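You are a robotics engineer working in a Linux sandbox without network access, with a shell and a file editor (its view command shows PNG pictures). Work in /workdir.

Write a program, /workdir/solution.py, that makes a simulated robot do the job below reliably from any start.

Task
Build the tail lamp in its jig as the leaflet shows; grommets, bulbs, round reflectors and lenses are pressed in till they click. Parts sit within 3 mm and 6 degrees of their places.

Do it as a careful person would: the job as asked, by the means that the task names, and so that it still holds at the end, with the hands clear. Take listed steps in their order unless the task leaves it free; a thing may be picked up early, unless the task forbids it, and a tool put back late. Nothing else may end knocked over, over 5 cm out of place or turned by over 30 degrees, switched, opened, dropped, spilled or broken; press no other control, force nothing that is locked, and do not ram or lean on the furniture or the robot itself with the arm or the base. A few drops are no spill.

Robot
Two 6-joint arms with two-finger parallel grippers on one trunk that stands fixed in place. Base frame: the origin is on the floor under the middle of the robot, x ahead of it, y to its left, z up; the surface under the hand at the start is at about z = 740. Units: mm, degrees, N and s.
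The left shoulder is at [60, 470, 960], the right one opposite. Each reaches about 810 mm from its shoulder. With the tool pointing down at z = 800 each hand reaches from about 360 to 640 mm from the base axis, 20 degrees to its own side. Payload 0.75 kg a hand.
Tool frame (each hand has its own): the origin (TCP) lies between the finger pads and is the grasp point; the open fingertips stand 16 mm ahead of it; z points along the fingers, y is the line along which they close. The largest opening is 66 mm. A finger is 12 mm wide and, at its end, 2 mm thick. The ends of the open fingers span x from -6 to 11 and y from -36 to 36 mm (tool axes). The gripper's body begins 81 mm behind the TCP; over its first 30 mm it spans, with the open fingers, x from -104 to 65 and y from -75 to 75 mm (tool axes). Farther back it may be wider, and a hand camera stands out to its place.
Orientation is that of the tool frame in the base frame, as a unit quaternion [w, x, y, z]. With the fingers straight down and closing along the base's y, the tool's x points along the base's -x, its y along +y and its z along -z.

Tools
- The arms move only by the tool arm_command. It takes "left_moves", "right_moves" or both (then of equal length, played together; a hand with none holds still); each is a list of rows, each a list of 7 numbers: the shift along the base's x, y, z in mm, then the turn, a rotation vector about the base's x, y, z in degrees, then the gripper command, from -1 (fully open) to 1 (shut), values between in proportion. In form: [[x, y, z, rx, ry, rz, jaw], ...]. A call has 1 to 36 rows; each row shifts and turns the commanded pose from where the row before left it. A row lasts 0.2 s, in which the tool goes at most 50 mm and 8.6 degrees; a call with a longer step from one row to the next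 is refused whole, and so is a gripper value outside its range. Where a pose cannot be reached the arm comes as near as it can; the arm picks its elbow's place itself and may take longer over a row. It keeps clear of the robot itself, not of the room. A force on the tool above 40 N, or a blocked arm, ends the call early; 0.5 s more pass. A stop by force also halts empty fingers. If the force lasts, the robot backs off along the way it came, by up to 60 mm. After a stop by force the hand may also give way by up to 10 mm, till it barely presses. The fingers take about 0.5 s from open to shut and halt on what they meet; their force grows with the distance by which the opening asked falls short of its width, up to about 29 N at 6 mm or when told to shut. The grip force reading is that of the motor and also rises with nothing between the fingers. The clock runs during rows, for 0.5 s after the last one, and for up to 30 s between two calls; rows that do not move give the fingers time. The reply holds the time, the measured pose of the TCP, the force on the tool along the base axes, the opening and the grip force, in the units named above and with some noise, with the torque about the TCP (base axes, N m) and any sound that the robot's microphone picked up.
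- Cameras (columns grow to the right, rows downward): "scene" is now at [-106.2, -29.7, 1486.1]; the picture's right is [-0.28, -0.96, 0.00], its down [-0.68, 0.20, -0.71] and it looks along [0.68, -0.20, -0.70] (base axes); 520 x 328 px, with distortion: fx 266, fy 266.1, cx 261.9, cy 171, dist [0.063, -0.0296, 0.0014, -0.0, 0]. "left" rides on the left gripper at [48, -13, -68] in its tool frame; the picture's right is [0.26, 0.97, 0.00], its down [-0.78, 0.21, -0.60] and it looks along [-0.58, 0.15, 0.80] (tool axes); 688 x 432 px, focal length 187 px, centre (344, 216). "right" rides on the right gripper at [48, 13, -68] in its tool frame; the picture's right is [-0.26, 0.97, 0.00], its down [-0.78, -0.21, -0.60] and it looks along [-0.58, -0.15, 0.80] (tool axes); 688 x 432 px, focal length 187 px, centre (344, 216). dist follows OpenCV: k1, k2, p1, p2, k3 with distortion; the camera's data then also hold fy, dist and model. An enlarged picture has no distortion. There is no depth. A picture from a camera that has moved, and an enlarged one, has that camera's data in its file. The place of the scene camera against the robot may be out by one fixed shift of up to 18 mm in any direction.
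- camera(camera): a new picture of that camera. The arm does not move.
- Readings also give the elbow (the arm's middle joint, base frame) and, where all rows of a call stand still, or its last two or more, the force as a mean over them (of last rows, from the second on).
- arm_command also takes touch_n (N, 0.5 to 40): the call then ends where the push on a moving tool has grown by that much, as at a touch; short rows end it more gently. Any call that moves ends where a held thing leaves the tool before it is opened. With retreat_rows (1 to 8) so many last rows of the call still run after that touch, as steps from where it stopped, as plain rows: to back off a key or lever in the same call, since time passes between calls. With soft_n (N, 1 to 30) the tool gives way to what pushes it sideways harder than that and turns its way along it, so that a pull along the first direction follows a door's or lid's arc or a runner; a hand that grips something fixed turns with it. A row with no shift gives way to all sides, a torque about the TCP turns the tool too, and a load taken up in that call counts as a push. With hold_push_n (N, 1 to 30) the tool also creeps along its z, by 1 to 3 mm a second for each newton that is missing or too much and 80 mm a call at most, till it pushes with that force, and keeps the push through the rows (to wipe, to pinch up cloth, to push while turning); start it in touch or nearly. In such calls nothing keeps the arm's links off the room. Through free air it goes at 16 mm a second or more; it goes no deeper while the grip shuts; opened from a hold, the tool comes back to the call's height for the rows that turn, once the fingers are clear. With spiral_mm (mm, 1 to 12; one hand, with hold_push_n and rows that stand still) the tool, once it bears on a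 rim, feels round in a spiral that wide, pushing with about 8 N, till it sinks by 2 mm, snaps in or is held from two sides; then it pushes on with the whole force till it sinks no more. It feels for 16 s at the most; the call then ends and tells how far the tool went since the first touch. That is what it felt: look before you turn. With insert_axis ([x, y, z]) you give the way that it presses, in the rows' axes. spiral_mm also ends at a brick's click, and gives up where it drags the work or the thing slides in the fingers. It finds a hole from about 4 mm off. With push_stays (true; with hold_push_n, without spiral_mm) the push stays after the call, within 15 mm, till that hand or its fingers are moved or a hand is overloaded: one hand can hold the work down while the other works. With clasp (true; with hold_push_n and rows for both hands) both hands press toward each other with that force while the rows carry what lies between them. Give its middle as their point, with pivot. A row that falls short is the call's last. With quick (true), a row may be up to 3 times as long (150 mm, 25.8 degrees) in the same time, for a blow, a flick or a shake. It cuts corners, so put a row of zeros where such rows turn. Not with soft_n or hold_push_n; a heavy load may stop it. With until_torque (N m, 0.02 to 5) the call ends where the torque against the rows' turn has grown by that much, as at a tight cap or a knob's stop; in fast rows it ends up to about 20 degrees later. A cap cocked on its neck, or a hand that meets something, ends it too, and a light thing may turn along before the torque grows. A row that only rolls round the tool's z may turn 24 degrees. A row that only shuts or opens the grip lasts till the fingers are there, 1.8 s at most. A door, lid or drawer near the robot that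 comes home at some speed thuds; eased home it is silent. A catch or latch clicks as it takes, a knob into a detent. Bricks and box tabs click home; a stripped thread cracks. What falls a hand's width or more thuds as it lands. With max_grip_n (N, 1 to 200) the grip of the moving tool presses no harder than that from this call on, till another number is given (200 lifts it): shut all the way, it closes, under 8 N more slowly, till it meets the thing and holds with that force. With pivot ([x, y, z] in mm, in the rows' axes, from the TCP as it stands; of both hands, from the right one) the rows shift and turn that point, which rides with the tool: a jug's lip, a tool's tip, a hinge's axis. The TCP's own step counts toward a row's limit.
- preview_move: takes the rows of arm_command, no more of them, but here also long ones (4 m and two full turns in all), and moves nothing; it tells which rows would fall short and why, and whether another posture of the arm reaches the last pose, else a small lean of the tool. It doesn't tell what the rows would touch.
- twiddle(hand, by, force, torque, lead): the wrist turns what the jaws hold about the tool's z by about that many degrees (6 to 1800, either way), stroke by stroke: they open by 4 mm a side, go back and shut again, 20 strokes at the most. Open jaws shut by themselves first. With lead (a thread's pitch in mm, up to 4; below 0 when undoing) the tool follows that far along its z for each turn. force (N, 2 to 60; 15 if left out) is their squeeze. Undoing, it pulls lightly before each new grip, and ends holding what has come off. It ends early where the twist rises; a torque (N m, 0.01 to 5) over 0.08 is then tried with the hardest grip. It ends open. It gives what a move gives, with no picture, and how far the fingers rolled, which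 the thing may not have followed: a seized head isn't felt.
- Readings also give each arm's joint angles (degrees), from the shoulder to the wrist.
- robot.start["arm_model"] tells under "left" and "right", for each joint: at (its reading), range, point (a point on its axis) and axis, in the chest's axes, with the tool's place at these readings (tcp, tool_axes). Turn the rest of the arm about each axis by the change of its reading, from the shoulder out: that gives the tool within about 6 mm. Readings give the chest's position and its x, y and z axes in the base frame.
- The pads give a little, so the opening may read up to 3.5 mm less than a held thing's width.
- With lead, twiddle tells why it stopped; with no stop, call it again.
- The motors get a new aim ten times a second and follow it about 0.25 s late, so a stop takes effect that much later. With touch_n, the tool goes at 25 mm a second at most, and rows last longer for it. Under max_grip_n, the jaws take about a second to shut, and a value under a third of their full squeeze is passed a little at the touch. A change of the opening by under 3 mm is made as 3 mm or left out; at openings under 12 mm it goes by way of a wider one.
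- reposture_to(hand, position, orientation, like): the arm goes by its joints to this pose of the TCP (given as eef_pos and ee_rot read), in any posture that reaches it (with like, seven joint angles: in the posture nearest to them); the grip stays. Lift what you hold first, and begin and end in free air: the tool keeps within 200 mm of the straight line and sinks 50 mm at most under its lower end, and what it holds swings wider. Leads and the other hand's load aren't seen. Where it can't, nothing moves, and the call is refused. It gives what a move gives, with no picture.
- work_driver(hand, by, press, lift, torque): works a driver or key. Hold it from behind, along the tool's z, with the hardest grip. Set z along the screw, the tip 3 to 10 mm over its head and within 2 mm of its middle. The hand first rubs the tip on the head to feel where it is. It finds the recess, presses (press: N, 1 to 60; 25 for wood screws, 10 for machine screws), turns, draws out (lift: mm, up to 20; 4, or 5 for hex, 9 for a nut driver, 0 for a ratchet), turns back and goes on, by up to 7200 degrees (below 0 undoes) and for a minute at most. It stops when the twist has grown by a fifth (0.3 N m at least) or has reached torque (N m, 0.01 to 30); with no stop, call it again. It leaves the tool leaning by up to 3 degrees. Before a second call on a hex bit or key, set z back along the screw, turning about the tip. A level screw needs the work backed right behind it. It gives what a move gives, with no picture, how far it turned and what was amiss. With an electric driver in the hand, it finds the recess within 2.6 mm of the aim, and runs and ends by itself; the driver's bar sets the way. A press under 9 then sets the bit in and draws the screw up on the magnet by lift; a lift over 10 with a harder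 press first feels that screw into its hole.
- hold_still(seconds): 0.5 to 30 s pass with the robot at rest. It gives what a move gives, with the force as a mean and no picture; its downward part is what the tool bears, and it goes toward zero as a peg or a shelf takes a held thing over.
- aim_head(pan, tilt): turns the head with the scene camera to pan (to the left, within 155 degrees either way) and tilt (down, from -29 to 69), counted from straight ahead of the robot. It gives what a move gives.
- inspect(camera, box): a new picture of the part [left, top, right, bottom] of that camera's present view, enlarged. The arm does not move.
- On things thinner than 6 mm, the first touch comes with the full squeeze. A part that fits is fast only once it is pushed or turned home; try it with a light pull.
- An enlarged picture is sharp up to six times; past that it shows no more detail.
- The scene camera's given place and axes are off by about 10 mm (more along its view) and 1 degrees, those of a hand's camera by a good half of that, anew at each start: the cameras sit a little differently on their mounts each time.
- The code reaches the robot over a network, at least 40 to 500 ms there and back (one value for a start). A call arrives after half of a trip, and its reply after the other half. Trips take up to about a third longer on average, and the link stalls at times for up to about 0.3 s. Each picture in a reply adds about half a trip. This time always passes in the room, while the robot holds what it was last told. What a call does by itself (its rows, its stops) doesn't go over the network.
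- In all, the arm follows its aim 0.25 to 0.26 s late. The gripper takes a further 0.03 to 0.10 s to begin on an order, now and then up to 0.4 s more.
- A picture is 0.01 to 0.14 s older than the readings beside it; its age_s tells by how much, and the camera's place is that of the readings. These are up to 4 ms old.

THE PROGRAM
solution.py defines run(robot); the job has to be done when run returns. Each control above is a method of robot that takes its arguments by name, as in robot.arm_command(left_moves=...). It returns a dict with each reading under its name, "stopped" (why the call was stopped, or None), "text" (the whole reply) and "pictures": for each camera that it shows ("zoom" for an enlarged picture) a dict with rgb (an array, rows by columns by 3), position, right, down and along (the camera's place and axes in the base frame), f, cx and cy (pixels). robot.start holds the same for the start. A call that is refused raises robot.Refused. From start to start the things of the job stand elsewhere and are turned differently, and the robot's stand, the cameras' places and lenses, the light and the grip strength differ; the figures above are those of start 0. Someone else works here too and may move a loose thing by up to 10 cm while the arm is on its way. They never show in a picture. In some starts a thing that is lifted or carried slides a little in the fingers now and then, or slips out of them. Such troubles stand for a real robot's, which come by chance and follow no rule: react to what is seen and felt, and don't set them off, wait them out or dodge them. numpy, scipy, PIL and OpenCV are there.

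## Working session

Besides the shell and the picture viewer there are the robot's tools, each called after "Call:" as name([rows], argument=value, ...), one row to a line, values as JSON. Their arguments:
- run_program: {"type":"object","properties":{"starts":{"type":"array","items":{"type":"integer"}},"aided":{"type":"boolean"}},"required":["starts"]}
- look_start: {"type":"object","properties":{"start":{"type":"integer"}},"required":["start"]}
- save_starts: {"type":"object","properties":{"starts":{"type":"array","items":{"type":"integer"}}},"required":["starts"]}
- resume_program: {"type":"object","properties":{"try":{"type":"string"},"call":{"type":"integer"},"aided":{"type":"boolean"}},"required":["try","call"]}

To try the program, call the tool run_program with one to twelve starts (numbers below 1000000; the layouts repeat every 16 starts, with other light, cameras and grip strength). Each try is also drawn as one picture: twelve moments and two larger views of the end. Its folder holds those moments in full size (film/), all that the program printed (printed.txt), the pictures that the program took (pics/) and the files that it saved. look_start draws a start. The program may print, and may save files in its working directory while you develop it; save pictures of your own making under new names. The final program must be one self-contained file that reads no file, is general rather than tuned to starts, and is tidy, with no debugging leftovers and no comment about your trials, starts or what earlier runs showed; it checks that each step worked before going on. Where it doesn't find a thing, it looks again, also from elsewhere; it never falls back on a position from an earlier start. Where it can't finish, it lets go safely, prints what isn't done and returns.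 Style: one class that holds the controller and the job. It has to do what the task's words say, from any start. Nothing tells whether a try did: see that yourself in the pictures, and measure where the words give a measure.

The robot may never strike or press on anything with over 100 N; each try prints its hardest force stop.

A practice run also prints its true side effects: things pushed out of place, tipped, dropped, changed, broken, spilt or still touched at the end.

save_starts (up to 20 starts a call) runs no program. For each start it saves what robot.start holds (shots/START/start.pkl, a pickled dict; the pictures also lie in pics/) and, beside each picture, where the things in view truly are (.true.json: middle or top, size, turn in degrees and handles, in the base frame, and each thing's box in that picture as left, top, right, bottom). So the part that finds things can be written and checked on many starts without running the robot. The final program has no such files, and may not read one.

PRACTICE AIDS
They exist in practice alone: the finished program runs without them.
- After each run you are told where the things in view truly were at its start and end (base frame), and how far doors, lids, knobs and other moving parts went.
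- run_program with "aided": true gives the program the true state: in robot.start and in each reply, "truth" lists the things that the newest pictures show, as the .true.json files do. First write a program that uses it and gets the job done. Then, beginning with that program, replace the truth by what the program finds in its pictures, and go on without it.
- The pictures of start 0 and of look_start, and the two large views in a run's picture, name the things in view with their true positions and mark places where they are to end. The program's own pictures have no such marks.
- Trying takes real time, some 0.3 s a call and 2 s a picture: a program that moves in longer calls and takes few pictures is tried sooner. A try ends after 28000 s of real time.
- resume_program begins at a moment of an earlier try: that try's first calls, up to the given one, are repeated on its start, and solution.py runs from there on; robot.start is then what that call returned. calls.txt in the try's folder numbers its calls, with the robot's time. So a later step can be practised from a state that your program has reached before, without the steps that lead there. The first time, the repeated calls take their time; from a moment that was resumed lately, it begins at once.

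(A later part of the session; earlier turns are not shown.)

```bash
cd /workdir && cat src/c_vis.py src/e_move.py
```

```text
# ---------------------------------------------------------------- outlines in pictures
# Poses here are in the camera's frame. `blockers` are (shape, pose) pairs that may hide a thing, and
# `around` gives them for any pose of that thing.


def project(view, points):
    return view.f * points[..., :2] / np.maximum(points[..., 2:], 1) + view.centre


def hidden(points, blockers):
    """Which of the points lie behind a solid."""
    out, distance = np.zeros(len(points), bool), norm(points, axis=1)
    for shape, T in blockers:
        eye, rays = inv(T)[:3, 3], unit(points) @ T[:3, :3]
        centres = np.array([solid.centre for solid in shape]) - eye
        grazed = (centres ** 2).sum(1) - (rays @ centres.T) ** 2 < [solid.radius ** 2 for solid in shape]
        for k in np.flatnonzero(grazed.any(0)):
            solid, near = shape[k], np.flatnonzero(grazed[:, k] & ~out)
            height = ((solid.quads[:, 0] - eye) * solid.normals).sum(1)
            front = height < 0
            if len(near) and front.any():
                Q = solid.quads[front] - eye
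                fans = np.cross(Q, np.roll(Q, -1, 1)).transpose(1, 2, 0)
                i, j = np.nonzero((rays[near] @ fans <= 1e-6).all(0))
                depth = height[front][j] / np.minimum((rays[near[i]] * solid.normals[front][j]).sum(1), -1e-9)
                out[near[i[depth < distance[near[i]] - 0.8]]] = True
    return out


def visible(view, points, blockers):
    """Indices of the points that show in the picture."""
    uv = project(view, points)
    inside = np.flatnonzero((points[:, 2] > 15) & (uv > 3).all(1) & (uv < view.size - 4).all(1))
    return inside[~hidden(points[inside], blockers)]


def outline(view, shape, T, blockers=(), step=6):
    """Points and directions (in the thing's frame) along its visible edges, and their spacing in pixels."""
    eye, ends = inv(T)[:3, 3], []
    for solid in shape:
        facing = (((eye - solid.quads[:, 0]) * solid.normals).sum(1) > 0)[solid.sides]
        ends.append(solid.ends[(facing[:, 0] != facing[:, 1]) | (facing[:, 0] & solid.sharp)])
    ends = np.concatenate(ends)
    E = apply(T, ends)
    length = norm(unit(E[:, 0]) - unit(E[:, 1]), axis=1) * view.f + 1e-6
    total = np.cumsum(length)
    step = min(step, total[-1] / 200)
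    at = np.arange(step / 2, total[-1], step)
    i = np.searchsorted(total, at)
    t, d = 1 - (total[i] - at) / length[i], norm(E[i], axis=2)
    t = t * d[:, 0] / (t * d[:, 0] + (1 - t) * d[:, 1])
    along = ends[i, 1] - ends[i, 0]
    points = ends[i, 0] + t[:, None] * along
    seen = visible(view, apply(T, points), [*blockers, (shape, T)])
    return points[seen], unit(along[seen]), step


def edge_normals(view, T, points, along):
    uv = project(view, apply(T, points))
    tangent = unit(project(view, apply(T, points + 0.1 * along)) - uv)
    return uv, np.c_[-tangent[:, 1], tangent[:, 0]]


def edge_motion(view, T, points, normals):
    """Pixels that each point moves along its normal for a small step of the thing."""
    C = apply(T, points)
    g = view.f / C[:, 2:] * np.c_[normals, -(normals * C[:, :2]).sum(1) / C[:, 2]] @ T[:3, :3]
    return np.c_[g, np.radians(np.cross(points, g))]


def make_view(camera, rgb, f, cx, cy):
    """A picture with its gradients and, for twelve edge directions, the distance to the nearest such edge."""
    image = cv2.GaussianBlur(np.log(rgb.astype('f4') + 25), (0, 0), 0.9)
    gx, gy = cv2.Sobel(image, -1, 1, 0) / 8, cv2.Sobel(image, -1, 0, 1) / 8
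    xx, yy, xy = (gx * gx).sum(2), (gy * gy).sum(2), (gx * gy).sum(2)
    angle, size = 0.5 * np.arctan2(2 * xy, xx - yy), np.sqrt(xx + yy) * 1e4
    edges = cv2.Canny((size * np.cos(angle)).astype('i2'), (size * np.sin(angle)).astype('i2'), 300, 600,
                      L2gradient=True) > 0
    layers = [~(edges & (np.abs(np.cos(angle - k * np.pi / 12)) > 0.96)) for k in range(12)]
    distances = [cv2.distanceTransform(layer.astype('u1'), cv2.DIST_L2, 3).clip(0, 255).round().astype('u1')
                 for layer in layers]
    return Record(camera=camera, rgb=rgb, f=f, centre=np.array([cx, cy]) - 0.5, size=np.array(rgb.shape[1::-1]),
                  gradients=(gx, gy), distances=np.array(distances))


def nearest_edges(view, uv, normals, reach, faint=0.022):
    """For each outline point the offset to the best picture edge along its normal, and how clean that edge is."""
    s = np.arange(-reach - 1, reach + 1.1, 0.5)
    at = (uv[:, None] + s[:, None] * normals[:, None]).astype('f4')
    aside = np.c_[normals[:, 1], -normals[:, 0]].astype('f4')[:, None]
    gx, gy = (sum(cv2.remap(g, at + k * aside, None, cv2.INTER_CUBIC) for k in (-1.5, 0, 1.5)) / 3
              for g in view.gradients)
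    a, b = normals[:, 0, None, None], normals[:, 1, None, None]
    across, along = norm(gx * a + gy * b, axis=2), norm(gx * b - gy * a, axis=2)
    middle = across[:, 1:-1]
    clean = np.maximum(middle - 1.5 * along[:, 1:-1], 0)
    good = clean ** 2 / (clean ** 2 + faint ** 2) * (middle >= across[:, :-2]) * (middle > across[:, 2:])
    k = (good * clean ** 0.3 * np.exp(-1.5 * (s[1:-1] / reach) ** 2)).argmax(1)
    i = np.arange(len(k))
    before, peak, after = across[i, k], across[i, k + 1], across[i, k + 2]
    fine = 0.25 * (after - before) / np.maximum(2 * peak - before - after, 1e-6)
    return s[k + 1] + fine.clip(-0.25, 0.25), good[i, k]


def search(view, shape, T, around, spread, count=5000):
    """The three poses within about `spread` (a covariance's root) of T whose outline lies best on picture edges."""
    points, along, _ = outline(view, shape, T, around(T))
    if len(points) < 8:
        return [T]
    pick = np.linspace(0, len(points) - 1, min(len(points), 110)).astype(int)
    points = points[pick]
    uv, normals = edge_normals(view, T, points, along[pick])
    width, height = view.size
    layer = np.round(bearing(normals) / 15).astype(int) % 12 * height * width
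    Ju, Jv = (edge_motion(view, T, points, normals * 0 + axis) @ spread for axis in np.eye(2))
    metric = (Ju.T @ Ju + Jv.T @ Jv) / len(points)
    random = np.random.default_rng(0)
    Z = random.standard_normal((count, 6)) * np.linspace(0, 1.5, count)[:, None] ** 0.3
    for blur, keep in zip(np.geomspace(max(np.sqrt(np.trace(metric)) / 5, 2.5), 1.5, 5), (40, 20, 12, 8, 3)):
        u, v = uv[:, 0] + 0.5 + Z @ Ju.T, uv[:, 1] + 0.5 + Z @ Jv.T
        d = view.distances.ravel()[layer + v.clip(0, height - 1).astype(int) * width + u.clip(0, width - 1).astype(int)]
        Z = Z[np.argsort(0.004 * (Z ** 2).sum(1) - (1 / (1 + (d / blur) ** 2)).mean(1))[:1000]]
        best = []
        while len(Z) and len(best) < keep:
            best.append(Z[0])
            Z = Z[((Z - Z[0]) @ metric * (Z - Z[0])).sum(1) > (1.5 * blur) ** 2]
        jitter = np.linalg.cholesky(inv(metric / (0.6 * blur) ** 2 + 4 * np.eye(6)))
        Z = np.repeat(best, count // 2 // len(best), 0)
        Z = np.vstack([best, Z + random.standard_normal(Z.shape) @ jitter.T])
    return [nudge(T, spread @ z) for z in best]


def refine(view, model, T, around, spread):
    """Draws an outline onto the picture's edges; gives the pose, the share that matches and the information won."""
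    start, prior = T, inv(spread @ spread.T)
    free = np.array([1, 1, 1, 1, 1, model.radius > 40])
    for reach in (5, 3.5, 2.5, 2):
        points, along, spacing = outline(view, model.shape, T, around(T))
        if len(points) < 12:
            return Record(T=start, score=0, length=0, information=np.zeros((6, 6)))
        uv, normals = edge_normals(view, T, points, along)
        offset, good = nearest_edges(view, uv, normals, reach)
        J, back, step = edge_motion(view, T, points, normals) * free, gap(T, start), np.zeros(6)
        for scale in reach * np.array([1, 0.6, 0.4, 0.35]):
            weight = good / (1 + ((offset - J @ step) / scale) ** 2) ** 2 / scale ** 2 / (1 + good.sum() / 15)
            step = np.linalg.solve(J.T * weight @ J + prior, J.T @ (weight * offset) + prior @ back)
        T = nudge(T, step)
    noise = np.hypot(0.45, 0.09 * view.f / apply(T, points)[:, 2])
    weight = good / (1 + ((offset - J @ step) / (1.5 * noise)) ** 4)
    information = J.T * (weight / noise ** 2) @ J / (1 + weight.sum() / 10)
    doubt = np.r_[points.mean(0) - inv(T)[:3, 3], 0, 0, 0] * 0.15 / norm(points.std(0))  # size tells distance poorly
    information -= np.outer(information @ doubt, information @ doubt) / (1 + doubt @ information @ doubt)
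    return Record(T=T, score=weight.sum() / (len(weight) + 5), length=len(weight) * spacing, information=information)


def locate(view, model, T, around, spread):
    fits = [refine(view, model, guess, around, spread) for guess in search(view, model.shape, T, around, spread)]
    return max(fits, key=lambda fit: fit.score - 0.003 * (np.linalg.solve(spread, gap(T, fit.T)) ** 2).sum())


def spin_votes(view, model, T, blockers):
    """How well a bulb's flat base matches the picture at each spin, in steps of three degrees."""
    votes, tolerance = np.zeros(60), max(1, 0.22 * view.f / T[2, 3])
    for k in range(60):
        U = T @ turn(z=3 * k)
        points, along, _ = outline(view, model.shape[-1:], U, [*blockers, (model.shape, U)], 2)
        if len(points):
            offset, good = nearest_edges(view, *edge_normals(view, U, points, along), 4, 0.012)
            votes[k] = (good / (1 + (offset / tolerance) ** 2)).sum() / (len(points) + 15)
    return 2 * votes + np.roll(votes, 1) + np.roll(votes, -1)


def stitch(tiles):
    """Joins enlarged pictures of one camera, evening out their exposure; gives rgb, f, cx and cy."""
    f, (height, width) = tiles[0]['f'], tiles[0]['rgb'].shape[:2]
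    cx, cy = (max(tile[key] for tile in tiles) for key in ('cx', 'cy'))
    size = int(cx - min(tile['cx'] for tile in tiles) + width), int(cy - min(tile['cy'] for tile in tiles) + height)
    total, weight = np.zeros((*size[::-1], 3), 'f4'), np.zeros((*size[::-1], 1), 'f4')
    feather = np.outer(*[np.minimum(np.arange(n), np.arange(n)[::-1]).clip(0.01, 8) for n in (height, width)])
    for tile in tiles:
        k = f / tile['f']
        M = np.array([[k, 0, cx - 0.5 - k * (tile['cx'] - 0.5)], [0, k, cy - 0.5 - k * (tile['cy'] - 0.5)]])
        image = cv2.warpAffine(tile['rgb'].astype('f4'), M, size, flags=cv2.INTER_CUBIC, borderMode=cv2.BORDER_REPLICATE)
        share = cv2.warpAffine(feather.astype('f4'), M, size)[..., None]
        both = ((share > 1) & (weight > 1))[..., 0]
        if both.any():
            image *= np.median(total[both] / weight[both] / np.maximum(image[both], 1), axis=0)
        total += share * image
        weight += share
    return (total / np.maximum(weight, 1e-6)).clip(0, 255).astype('u1'), f, cx, cy


# ---------------------------------------------------------------- colours

BENCH_GREEN = 116, 149, 127
# Lowest and highest log(red / green), log(blue / green) and log(green), each less that of the green bench.
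COLOURS = {
    'bench': ((-0.15, -0.08, -1.2), (0.1, 0.08, 0.4)),
    'wood': ((0.36, -0.21, -0.6), (0.47, -0.07, 0.5)),
    'brown': ((0.62, -0.2, -0.9), (0.84, -0.04, -0.2)),
    'dark': ((0.16, -0.02, -3), (0.4, 0.26, -0.5)),
    'white': ((0.2, 0.02, 0.2), (0.35, 0.2, 2)),
    'chrome': ((0.14, -0.03, -0.5), (0.35, 0.2, 2)),
    'brass': ((0.28, -1, -0.7), (0.52, -0.27, 0.5)),
    'amber': ((0.53, -3, -0.6), (1, -0.26, 0.6)),
    'red': ((0.88, -0.2, -1.5), (3, 0.3, 0.3)),
}


def colour_maps(rgb):
    """For each colour, how well every pixel matches it (0 to 1)."""
    log = np.log(cv2.GaussianBlur(rgb.astype('f4'), (0, 0), 1) + 8)
    green = log[..., 1] - np.maximum(log[..., 0], log[..., 2] - 0.05) > 0.08
    bench = np.median(log[green], 0) if green.mean() > 0.03 else np.log(np.float32(BENCH_GREEN))
    r, g, b = np.moveaxis(log - bench, 2, 0)
    hue = np.dstack([r - g, b - g, g])
    margin = np.float32([0.05, 0.05, 0.12])
    return {name: (1 - np.maximum(low - hue, hue - high) / margin).min(2).clip(0, 1).astype('f2')
            for name, (low, high) in zip(COLOURS, np.float32(list(COLOURS.values())))}


def sample(image, uv):
    u, v = np.moveaxis(np.round(uv).astype(int), -1, 0)
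    return image[v.clip(0, image.shape[0] - 1), u.clip(0, image.shape[1] - 1)]


def skin(view, model, T, blockers):
    """Pixels spread over those visible faces of a thing that have its main colour."""
    solids = [solid for solid in model.shape if solid.colour == model.colour]
    quads = np.concatenate([solid.quads for solid in solids])
    weight = (np.concatenate([solid.areas for solid in solids]) @ inv(T)[:3, 3]).clip(0)
    random = np.random.default_rng(0)
    mix = random.dirichlet([0.5] * 4, 80)[..., None]
    points = apply(T, (quads[random.choice(len(quads), 80, p=weight / weight.sum())] * mix).sum(1))
    return project(view, points[visible(view, points, [*blockers, (model.shape, T)])])


def silhouette(view, things, grow):
    mask = np.zeros(view.size[::-1], 'u1')
    for shape, T in things:
        for solid in shape:
            hull = cv2.convexHull(project(view, apply(T, solid.points)).round().astype('i4'))
            cv2.fillConvexPoly(mask, hull, 1)
            cv2.polylines(mask, [hull], True, 1, 2 * round(grow) + 1)
    return mask


def disc(radius):
    span = np.arange(-int(radius), int(radius) + 1)
    return (np.hypot(span, span[:, None]) <= radius + 0.3).astype('u1')


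def blobs(image, radius, count):
    """Centres of the strongest patches of about that radius."""
    k = max(1, int(radius / 6))
    small = cv2.resize(image.astype('f4'), None, fx=1 / k, fy=1 / k, interpolation=cv2.INTER_AREA)
    inner, outer = (cv2.GaussianBlur(small, (0, 0), s * radius / k) for s in (0.45, 0.9))
    response, centres = inner - 0.9 * outer, []
    for _ in range(count):
        _, peak, _, at = cv2.minMaxLoc(response)
        if peak < 0.08:
            break
        centres.append((np.array(at) + 0.5) * k - 0.5)
        cv2.circle(response, at, int(1.1 * radius / k), 0, -1)
    return centres


def slide(view, model, T, blockers, colour, reach):
    """Shifts a guess across the picture by up to `reach` pixels to where edges and colour match best."""
    points, along, _ = outline(view, model.shape, T, blockers, 30)
    patch = skin(view, model, T, blockers)
    if len(points) < 12 or len(patch) < 8:
        return 0, T
    uv, normals = edge_normals(view, T, points, along)
    grid = np.mgrid[-1:1:15j, -1:1:15j].reshape(2, -1).T[:, None] * reach
    u, v = np.moveaxis((uv + grid + 0.5).clip(0, view.size - 1).astype(int), -1, 0)
    d = view.distances[np.round(bearing(normals) / 15).astype(int) % 12, v, u]
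    score = (1 / (1 + (d / max(2, reach / 7)) ** 2)).mean(1) + 0.5 * sample(colour, patch + grid).mean(1)
    return score.max(), shift(*grid[score.argmax(), 0] * T[2, 3] / view.f) @ T


    # ------------------------------------------------------------ moving

    def tool(self, arm):
        return self.world(arm.tool)

    def pinch(self, arm):
        return apply(self.tool(arm), PINCH)

    def opening(self, arm):
        return self.reply[arm.hand + '_opening']

    def joints_for(self, arm, T):
        """The joint readings at which the tool truly is at T."""
        joints = inverse(arm.hand, inv(arm.links.parent.T) @ T @ inv(arm.tool.T))
        return joints - self.error_terms(joints - arm.links.errors[:6]) @ arm.links.errors

    def command(self, arm, aims, rest=0, **options):
        """Sends an arm through joint aims, one row each where that is slow enough; tells whether it got through."""
        rows, jaw = [], float(np.clip(1 - arm.jaw / 33, -1, 1))
        for joints in aims:
            T = forward(arm.hand, joints)
            step = np.r_[T[:3, 3] - arm.aim[:3, 3], rotvec(T @ inv(arm.aim))]
            parts = int(max(norm(step[:3]) / 48, norm(step[3:]) / 8.4)) + 1
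            rows += [[*(step / parts).tolist(), jaw]] * parts
            arm.aim = T
        rows += [[0, 0, 0, 0, 0, 0, jaw]] * rest
        for first in range(0, len(rows), 36):
            self.reply = self.robot.arm_command(**{arm.hand + '_moves': rows[first:first + 36]}, **options)
            self.follow(arm, self.reading(arm.hand))
            self.clicked |= any(sound in str(self.reply.get('heard')) for sound in ('click', 'snap'))
            if self.reply['stopped']:
                in_air = 'left the tool' in self.reply['stopped']
                arm.aim = forward(arm.hand, self.balance(arm.links.joints)) if in_air else self.reading(arm.hand)
                arm.astray = True
                return False
            if any('out of reach' in key for key in self.reply):
                arm.astray = True
                raise Setback(f'the {arm.hand} hand fell short of its place')
        return True

    def balance(self, joints):
        """The aim under which the joints stay at these readings."""
        return joints - DROOP - self.error_terms(joints)[:, 6:] @ SAG

    def trace(self, arm, path, rest=1):
        """Moves the tool through true poses, aiming each joint ahead by what its friction will hold back."""
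        route = np.array([arm.links.joints] + [self.joints_for(arm, T) for T in path])
        ahead = (4 * np.diff(route, axis=0)).clip(-FRICTION, FRICTION)
        if not self.command(arm, [self.balance(q) + lead for q, lead in zip(route[1:], ahead)], rest):
            raise Setback(f'the {arm.hand} arm was stopped: {self.reply["stopped"]}')
        return arm.links.joints - route[-1]

    def glide(self, arm, T, speed=10, rest=1):
        """A straight move at `speed` mm a row."""
        start = self.tool(arm)
        step = gap(start, T)
        rows = int(max(norm(step[:3]) / speed, norm(step[3:]) / 6)) + 1
        return self.trace(arm, [nudge(start, step * (k + 1) / rows) for k in range(rows)], rest)

    def settle(self, arm, T, within, tries, point=PINCH, weights=(1, 1, 0.5)):
        """Moves through free air to T and corrects until a point of the tool is that near, by weights along its axes."""
        for _ in range(tries):
            trust = 0.3 if norm(gap(self.tool(arm), T)[:3]) < 12 else 0.15
            self.glide(arm, T)
            error, miss = gap(T, self.tool(arm)), apply(self.tool(arm), point) - apply(T, point)
            if arm.astray and norm(self.reply[arm.hand + '_ft_force']) < 8:
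                arm.aim = nudge(arm.aim, min(trust + 0.04 * norm(miss), 0.8) * error.clip(-12, 12))
            else:
                arm.aim = nudge(arm.aim, trust * error.clip(-4, 4))
            if norm(miss @ T[:3, :3] * weights) < within:
                break
        return miss

    def grip(self, arm, opening, force=200):
        arm.jaw = min(opening, 66)
        if not self.command(arm, [], 3, max_grip_n=force):
            self.command(arm, [], 3)

    def travel(self, arm, goal, opening=None):
        """Goes up, across and down to a pose, high enough for the hand and its load to clear everything."""
        for other in self.arms.values():
            if other is not arm and not other.parked:
                self.park(other)
        arm.parked = False
        self.cross(arm, goal, opening)

    def park(self, arm):
        self.cross(arm, pose(PARK[arm.hand]) @ turn(y=180))
        if arm.astray:  # a move that was stopped or fell short has shifted the robot's aim
            arm.aim, arm.astray = forward(arm.hand, self.balance(arm.links.joints)), False
        arm.parked = True

    def cross(self, arm, goal, opening=None):
        start, relief = self.tool(arm), cv2.dilate(self.relief(arm.held)[0], np.ones((41, 41), 'u1'))
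        first, last = inverse(arm.hand, start), inverse(arm.hand, goal)
        way = gap(start, goal)
        rows = int(max(norm(way[:3]) / 34, norm(way[3:]) / 7, abs(last - first).max() / 9)) + 1
        path = [forward(arm.hand, q) for q in np.linspace(first, last, 2 * rows + 1)]
        path = [shift(*-leeway(T, self.wall).clip(-99, 0)) @ T for T in path]
        points = np.vstack([*hand_points(self.opening(arm)), hand_points(opening or self.opening(arm))[0]]
                           + ([apply(arm.held.T, arm.held.model.points)] if arm.held else []))
        cruise = max(T[2, 3] + (sample(relief.T, P[:, :2] - GRID) - P[:, 2]).max() + 17
                     for T in path for P in [apply(T, points)])
        path = [shift(z=max(min(cruise, BENCH + 230) - T[2, 3], 0)) @ T for T in path[::2]]
        rise, fall = path[0][2, 3] - start[2, 3], path[-1][2, 3] - goal[2, 3]
        path = path[:1] * (2 if rise > 5 else 0) + path[1:] + path[-1:] * int(fall > 10)
        arm.jaw = opening or arm.jaw
        self.trace(arm, path + [shift(z=z) @ goal for z in np.linspace(fall, 0, int(np.ceil(fall / 20)) + 1)[1:]])

    def push(self, arm, T, force, rows=3):
        """Pushes with about that force (a vector) while the tool, in touch, is kept at T."""
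        joints = self.joints_for(arm, T)
        load = torques(arm.hand, joints, force) / STIFFNESS
        slip = (4 * (self.joints_for(arm, pose(2 * unit(force)) @ T) - arm.links.joints)).clip(-FRICTION, FRICTION)
        start, end = inverse(arm.hand, arm.aim), self.balance(joints) + load + slip
        end[1:3] = min(end[1], 68), max(end[2], 25)
        return self.command(arm, np.linspace(start, end, rows + 1)[1:], 1)

    def ease(self, arm):
        """Takes the push off, so that nothing springs when the fingers open."""
        self.command(arm, [self.balance(arm.links.joints)], 1)
```

```bash
cd /workdir && sed -n 1,260p src/d_class.py
```

```text
# ---------------------------------------------------------------- the controller and the job

PARK = {'left': [200, 620, 1060], 'right': [230, -480, 1080]}
GRID = np.array([180, -820])  # the corner of the 1 mm maps of the bench
GRID_SIZE = 700, 1500
MARGINS = 0, 1.5, 3, 5
REGRASP = 4  # the cost of putting a part down and taking it anew
SLIDE = 3  # and that of sliding the jig
FRICTION = np.array([0.28, 0.66, 0.46, 0.15, 0.12, 0.3])  # degrees by which a moving joint trails its aim
DROOP = np.array([0, 1.07, 0.91, 0, -0.23, 0])  # degrees by which the joints hang off their aim at mid reach
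SAG = np.array([0.63, 1.43, 0.2, 0.3])  # and how that grows with their levers
# The tries at a seat: a shift, and a turn that is scaled to the part's size.
SEEK = [(0, 0, 0)] * 2 + [(*r * rot([0, 0, 137.5 * k])[0, :2], (1, -1, 0)[k % 3])
                          for k, r in enumerate(np.linspace(1, 2.4, 7))]
WOBBLE = np.array([0.8, 0.8, 0.8, 0.25, 0.25, 0.25])  # what the arm model leaves unexplained


def cells(pitch, z):
    """The points of a map of the bench, at that pitch and height."""
    x, y = np.mgrid[:GRID_SIZE[0]:pitch, :GRID_SIZE[1]:pitch]
    return np.dstack([x + GRID[0], y + GRID[1], 0 * x + z])


class Setback(Exception):
    """A step did not work; it may be tried again after a fresh look."""


class LampBuilder:
    def __init__(self, robot):
        self.robot, self.reply = robot, robot.start
        self.frames, self.covariance = [], np.zeros((0, 0))
        scene = self.reply['pictures']['scene']
        self.head = self.add_frame([12, 12, 12, 1, 1, 1], f=scene['f'], centre=np.array([scene['cx'], scene['cy']]),
                                   size=np.array(scene['rgb'].shape[1::-1]), aimed=False)
        self.arms = {hand: self.add_arm(hand) for hand in HANDS}
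        self.things = [self.add_frame(np.ones(6), name=name, model=KINDS[name], found=False, seat=None, votes=0)
                       for name in (*FIXTURES, 'housing', *(name for name, _ in SEATS))]
        self.jig, *self.trays, self.housing = self.things[:4]
        self.seats = [Record(name='housing', T=NEST, parent=self.jig, part=None)]
        self.seats += [Record(name=name, T=T, parent=self.housing, part=None) for name, T in SEATS]
        self.grasps = {name: grasps(name) for name in HANDLING}
        self.jig_placed = self.clicked = False
        self.mirages = []  # where the head camera showed a part that a close look did not
        self.clutter = np.zeros(GRID_SIZE, 'f4')
        self.bench = np.zeros(GRID_SIZE, 'u1')
        self.lane = np.zeros(GRID_SIZE, 'u1')  # what is kept free for sliding the jig
        self.overview, self.wall = None, GRID[1]

    # ------------------------------------------------------------ the filter

    def add_frame(self, spread, parent=None, T=np.eye(4), **traits):
        n = len(self.covariance)
        frame = Record(T=T, parent=parent, at=slice(n, n + len(spread)), J=np.eye(6), errors=None, **traits)
        self.covariance = np.pad(self.covariance, (0, len(spread)))
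        self.covariance[frame.at, frame.at] = np.diag(np.square(spread))
        self.frames.append(frame)
        return frame

    def add_arm(self, hand):
        base = self.add_frame([2, 2, 2.5, 0.1, 0.1, 0.1])
        links = self.add_frame([1, 1, 1.5, 2.5, 2.5, 3, 0.5, 0.5, 0.7, 0.7], base, hand=hand)
        links.errors = np.zeros(10)
        tool = self.add_frame(WOBBLE, links)
        picture = self.reply['pictures'][hand]
        camera = self.add_frame([3.5, 3.5, 4.5, 0.35, 0.35, 0.35], tool, MOUNT[hand], f=picture['f'],
                                size=np.array(picture['rgb'].shape[1::-1]))
        arm = Record(hand=hand, links=links, tool=tool, camera=camera, jaw=self.reply[hand + '_opening'], held=None,
                     width=0, origin=None, parked=False, calibrated=False, astray=False)
        links.joints = inverse(hand, self.reading(hand))
        arm.aim = forward(hand, self.balance(links.joints))
        self.bend(links)
        return arm

    def reading(self, hand):
        w, x, y, z = self.reply[hand + '_ee_rot']
        return pose(self.reply[hand + '_eef_pos'], Rotation.from_quat([x, y, z, w]).as_matrix())

    @staticmethod
    def error_terms(joints):
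        """How an arm's ten errors, an offset for each joint and a sag for four, add to the joint readings."""
        shoulder, forearm, roll, pitch = np.radians([joints[1] + 11, joints[1] + joints[2], joints[3], joints[4]])
        hand = np.sin(forearm) * np.cos(pitch) + np.cos(forearm) * np.cos(roll) * np.sin(pitch)
        elbow = np.sin(forearm) + 0.25 * hand
        levers = [0, 1.5 * np.sin(shoulder) + elbow - 1.8, elbow - 0.9, -np.sin(forearm) * np.sin(roll) * np.sin(pitch),
                  np.sin(forearm) * np.cos(roll) * np.cos(pitch) + np.cos(forearm) * np.sin(pitch), 0]
        return np.c_[np.eye(6), np.diag(levers)[:, 1:5]]

    def bend(self, links):
        terms = self.error_terms(links.joints)
        links.T, J = chain(links.hand, links.joints + terms @ links.errors)
        links.J = J @ terms

    def follow(self, arm, T):
        """Takes in a new reading of a tool's pose; the unexplained error fades with the distance moved."""
        joints, at = inverse(arm.hand, T), arm.tool.at
        kept = np.exp(-norm((joints - arm.links.joints) / [25, 25, 40, 60, 60, 90]) - 0.02)
        arm.links.joints = joints
        self.bend(arm.links)
        arm.tool.T = nudge(np.eye(4), kept * gap(np.eye(4), arm.tool.T))
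        self.covariance[at] *= kept
        self.covariance[:, at] *= kept
        self.covariance[at, at] += np.diag(WOBBLE ** 2 * (1 - kept ** 2))

    def world(self, frame):
        return self.world(frame.parent) @ frame.T if frame else np.eye(4)

    def middle(self, thing):
        return apply(self.world(thing), thing.model.centre)

    def relative(self, viewer, frame):
        """The pose of a frame as seen from another, and how it changes with the filter's state."""
        W, H = self.world(frame), np.zeros((6, len(self.covariance)))
        for sign, link in ((1, frame), (-1, viewer)):
            while link:
                H[:, link.at] += sign * adjoint(inv(W) @ self.world(link)) @ link.J
                link = link.parent
        return inv(self.world(viewer)) @ W, H

    def fuse(self, viewer, frame, seen, information):
        """Takes in one measurement of a frame's pose as seen from another."""
        values, vectors = np.linalg.eigh(information)
        root, done = (vectors * np.sqrt(values.clip(0))).T, np.zeros(len(self.covariance))
        for _ in range(3):
            T, H = self.relative(viewer, frame)
            H = root @ H
            gain = self.covariance @ H.T @ inv(H @ self.covariance @ H.T + np.eye(6))
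            step = gain @ (H @ done - root @ gap(seen, T)) - done
            done += step
            for link in self.frames:
                if link.errors is None:
                    link.T = nudge(link.T, step[link.at])
                else:
                    link.errors += step[link.at]
                    self.bend(link)
        self.covariance -= gain @ H @ self.covariance
        self.covariance = (self.covariance + self.covariance.T) / 2

    def loosen(self, thing, spread, about=None):
        """Adds doubt to a thing's pose, in the axes of the world pose `about` (else the base's, at its middle)."""
        A = adjoint(inv(self.world(thing)) @ (pose(self.middle(thing)) if about is None else about)) * spread
        self.covariance[thing.at, thing.at] += A @ A.T

    def assume(self, thing, T, spread, parent=None):
        """Forgets a thing's past and takes it to be about there."""
        thing.T, thing.parent, thing.found = T, parent, True
        self.covariance[thing.at] = self.covariance[:, thing.at] = 0
        self.loosen(thing, spread)

    def attach(self, thing, parent):
        """From now on the thing moves with that frame."""
        thing.T, H = self.relative(parent, thing)
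        thing.parent = parent
        self.covariance[thing.at] = H @ self.covariance
        self.covariance[:, thing.at] = self.covariance @ H.T

    # ------------------------------------------------------------ seeing

    @staticmethod
    def camera_pose(picture):
        U, _, V = np.linalg.svd(np.c_[picture['right'], picture['down'], picture['along']])
        return pose(picture['position'], U @ V)

    def known(self, *but):
        return [thing for thing in self.things if thing.found and not any(thing is other for other in but)]

    def surroundings(self, view, thing, T):
        """What may hide a thing that is expected at T, as a function of where in the picture it proves to be."""
        eye, centre = inv(self.world(view.camera)), apply(T, thing.model.centre)
        riding = [(finger_shape(self.reply[arm.hand + '_opening']), inv(arm.camera.T))
                  for arm in self.arms.values() if arm.camera is view.camera]
        standing, raised = [], apply(inv(eye) @ T, thing.model.points)[:, 2].min() > BENCH + 4
        for other in self.known(thing):
            U = eye @ self.world(other)
            at = apply(U, other.model.centre)
            if other.parent is view.camera.parent is not None:
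                riding.append((other.model.shape, U))
            elif norm(np.cross(at, unit(centre))) < other.model.radius + thing.model.radius + 10:
                standing.append((other.model.shape[int(other.name in FIXTURES and raised):], U))
        if view.camera is self.head:
            return lambda _: standing
        return lambda now: riding + [(shape, now @ inv(T) @ U if thing.model.radius > 60 else
                                      pose(apply(now, thing.model.centre) - centre) @ U) for shape, U in standing]

    def sighting(self, view, frame, model=None):
        """Fits a thing's outline, or that of a model which nothing hides, near where it is expected."""
        T, H = self.relative(view.camera, frame)
        spread = np.linalg.cholesky(2 * H @ self.covariance @ H.T + np.diag([0.2] * 3 + [0.05] * 3))
        return locate(view, model or frame.model, T, (lambda _: []) if model else self.surroundings(view, frame, T), spread)

    def observe(self, view, thing, least=0.35, jump=None, about=None, repeated=False):
        """Looks for a thing where it is expected, and takes the sighting in if the outline matches.

        With `jump` it is also sought that much farther off, in case it has slid or been moved. A `repeated` view
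        tells nothing new about a thing that has stayed.
        """
        fit, before = self.sighting(view, thing), self.covariance.copy()
        if jump:
            self.loosen(thing, jump, about)
            wide = self.sighting(view, thing)
            if wide.score > max(fit.score, least) + 0.06:
                fit, repeated = wide, False
            else:
                self.covariance = before
        if fit.score >= least and not repeated:
            self.fuse(view.camera, thing, fit.T, fit.information)
        return fit.score >= least

    def respin(self, view, part):
        """Turns a bulb about its axis to where the sightings of its flat base agree best."""
        if part.name.endswith('bulb'):
            T = self.relative(view.camera, part)[0]
            weight = 0.3 if view.camera is self.head else 1
            votes = part.votes + weight * spin_votes(view, part.model, T, self.surroundings(view, part, T)(T))
            spin = turn(z=3 * votes.argmax())
            part.votes, part.T = np.roll(votes, -votes.argmax()), part.T @ spin
            self.covariance[part.at] = adjoint(spin).T @ self.covariance[part.at]
            self.covariance[:, part.at] = self.covariance[:, part.at] @ adjoint(spin)

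    def look(self, arm, point=None, radius=0):
        """A picture from a hand's camera: all of its view, or enlarged round a point."""
        if point is None:
            picture = self.robot.camera(camera=arm.hand)['pictures'][arm.hand]
        else:
            at, half = apply(inv(self.world(arm.camera)), point), arm.camera.size / 2
            reach = half * np.clip(arm.camera.f * radius * norm(at) / at[2] ** 2 / half[1], 1 / 6, 1)
            centre = (half + arm.camera.f * at[:2] / at[2]).clip(reach, 2 * half - reach)
            box = np.r_[centre - reach, centre + reach].round().astype(int).tolist()
            picture = self.robot.inspect(camera=arm.hand, box=box)['pictures']['zoom']
        self.follow(arm, self.camera_pose(picture) @ inv(MOUNT[arm.hand]))
        return make_view(arm.camera, *(picture[key] for key in ('rgb', 'f', 'cx', 'cy')))

    def enlarge(self, slopes):
        """An enlarged picture from the head camera, round the ray that has these slopes to the right and down."""
        reach = self.head.f * np.array([0.23, 0.145])
        centre = (self.head.centre + self.head.f * np.array(slopes)).clip(reach, self.head.size - reach)
        box = np.r_[centre - reach, centre + reach].round().astype(int).tolist()
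        return self.robot.inspect(camera='scene', box=box)['pictures']['zoom']

    def glance(self, point):
        at = apply(inv(self.world(self.head)), point)
        return make_view(self.head, *stitch([self.enlarge(at[:2] / at[2])]))

    def floor_at(self, point, *but):
        """The height of the bench, tray, jig or housing under a point."""
        height = BENCH
        for thing in self.known(*but):
            if thing.model.radius > 100 and thing.parent in (None, self.jig):
                W = self.world(thing)
                at = tuple(apply(inv(W), point)[:2])
                for solid in thing.model.shape:
                    if solid.radius > 50 and solid.points[:, 2].max() < 25 and cv2.pointPolygonTest(
                            cv2.convexHull(solid.points[:, :2].astype('f4')), at, True) > -5:
                        height = max(height, W[2, 3] + solid.points[:, 2].max())
        return height

    def on_lamp(self, part):
        at, points = self.relative(self.jig, part)[0][:2, 3], self.jig.model.points[:, :2]
        return self.jig.found and (points.min(0) < at).all() and (at < points.max(0)).all()

    def tray(self, name):
```

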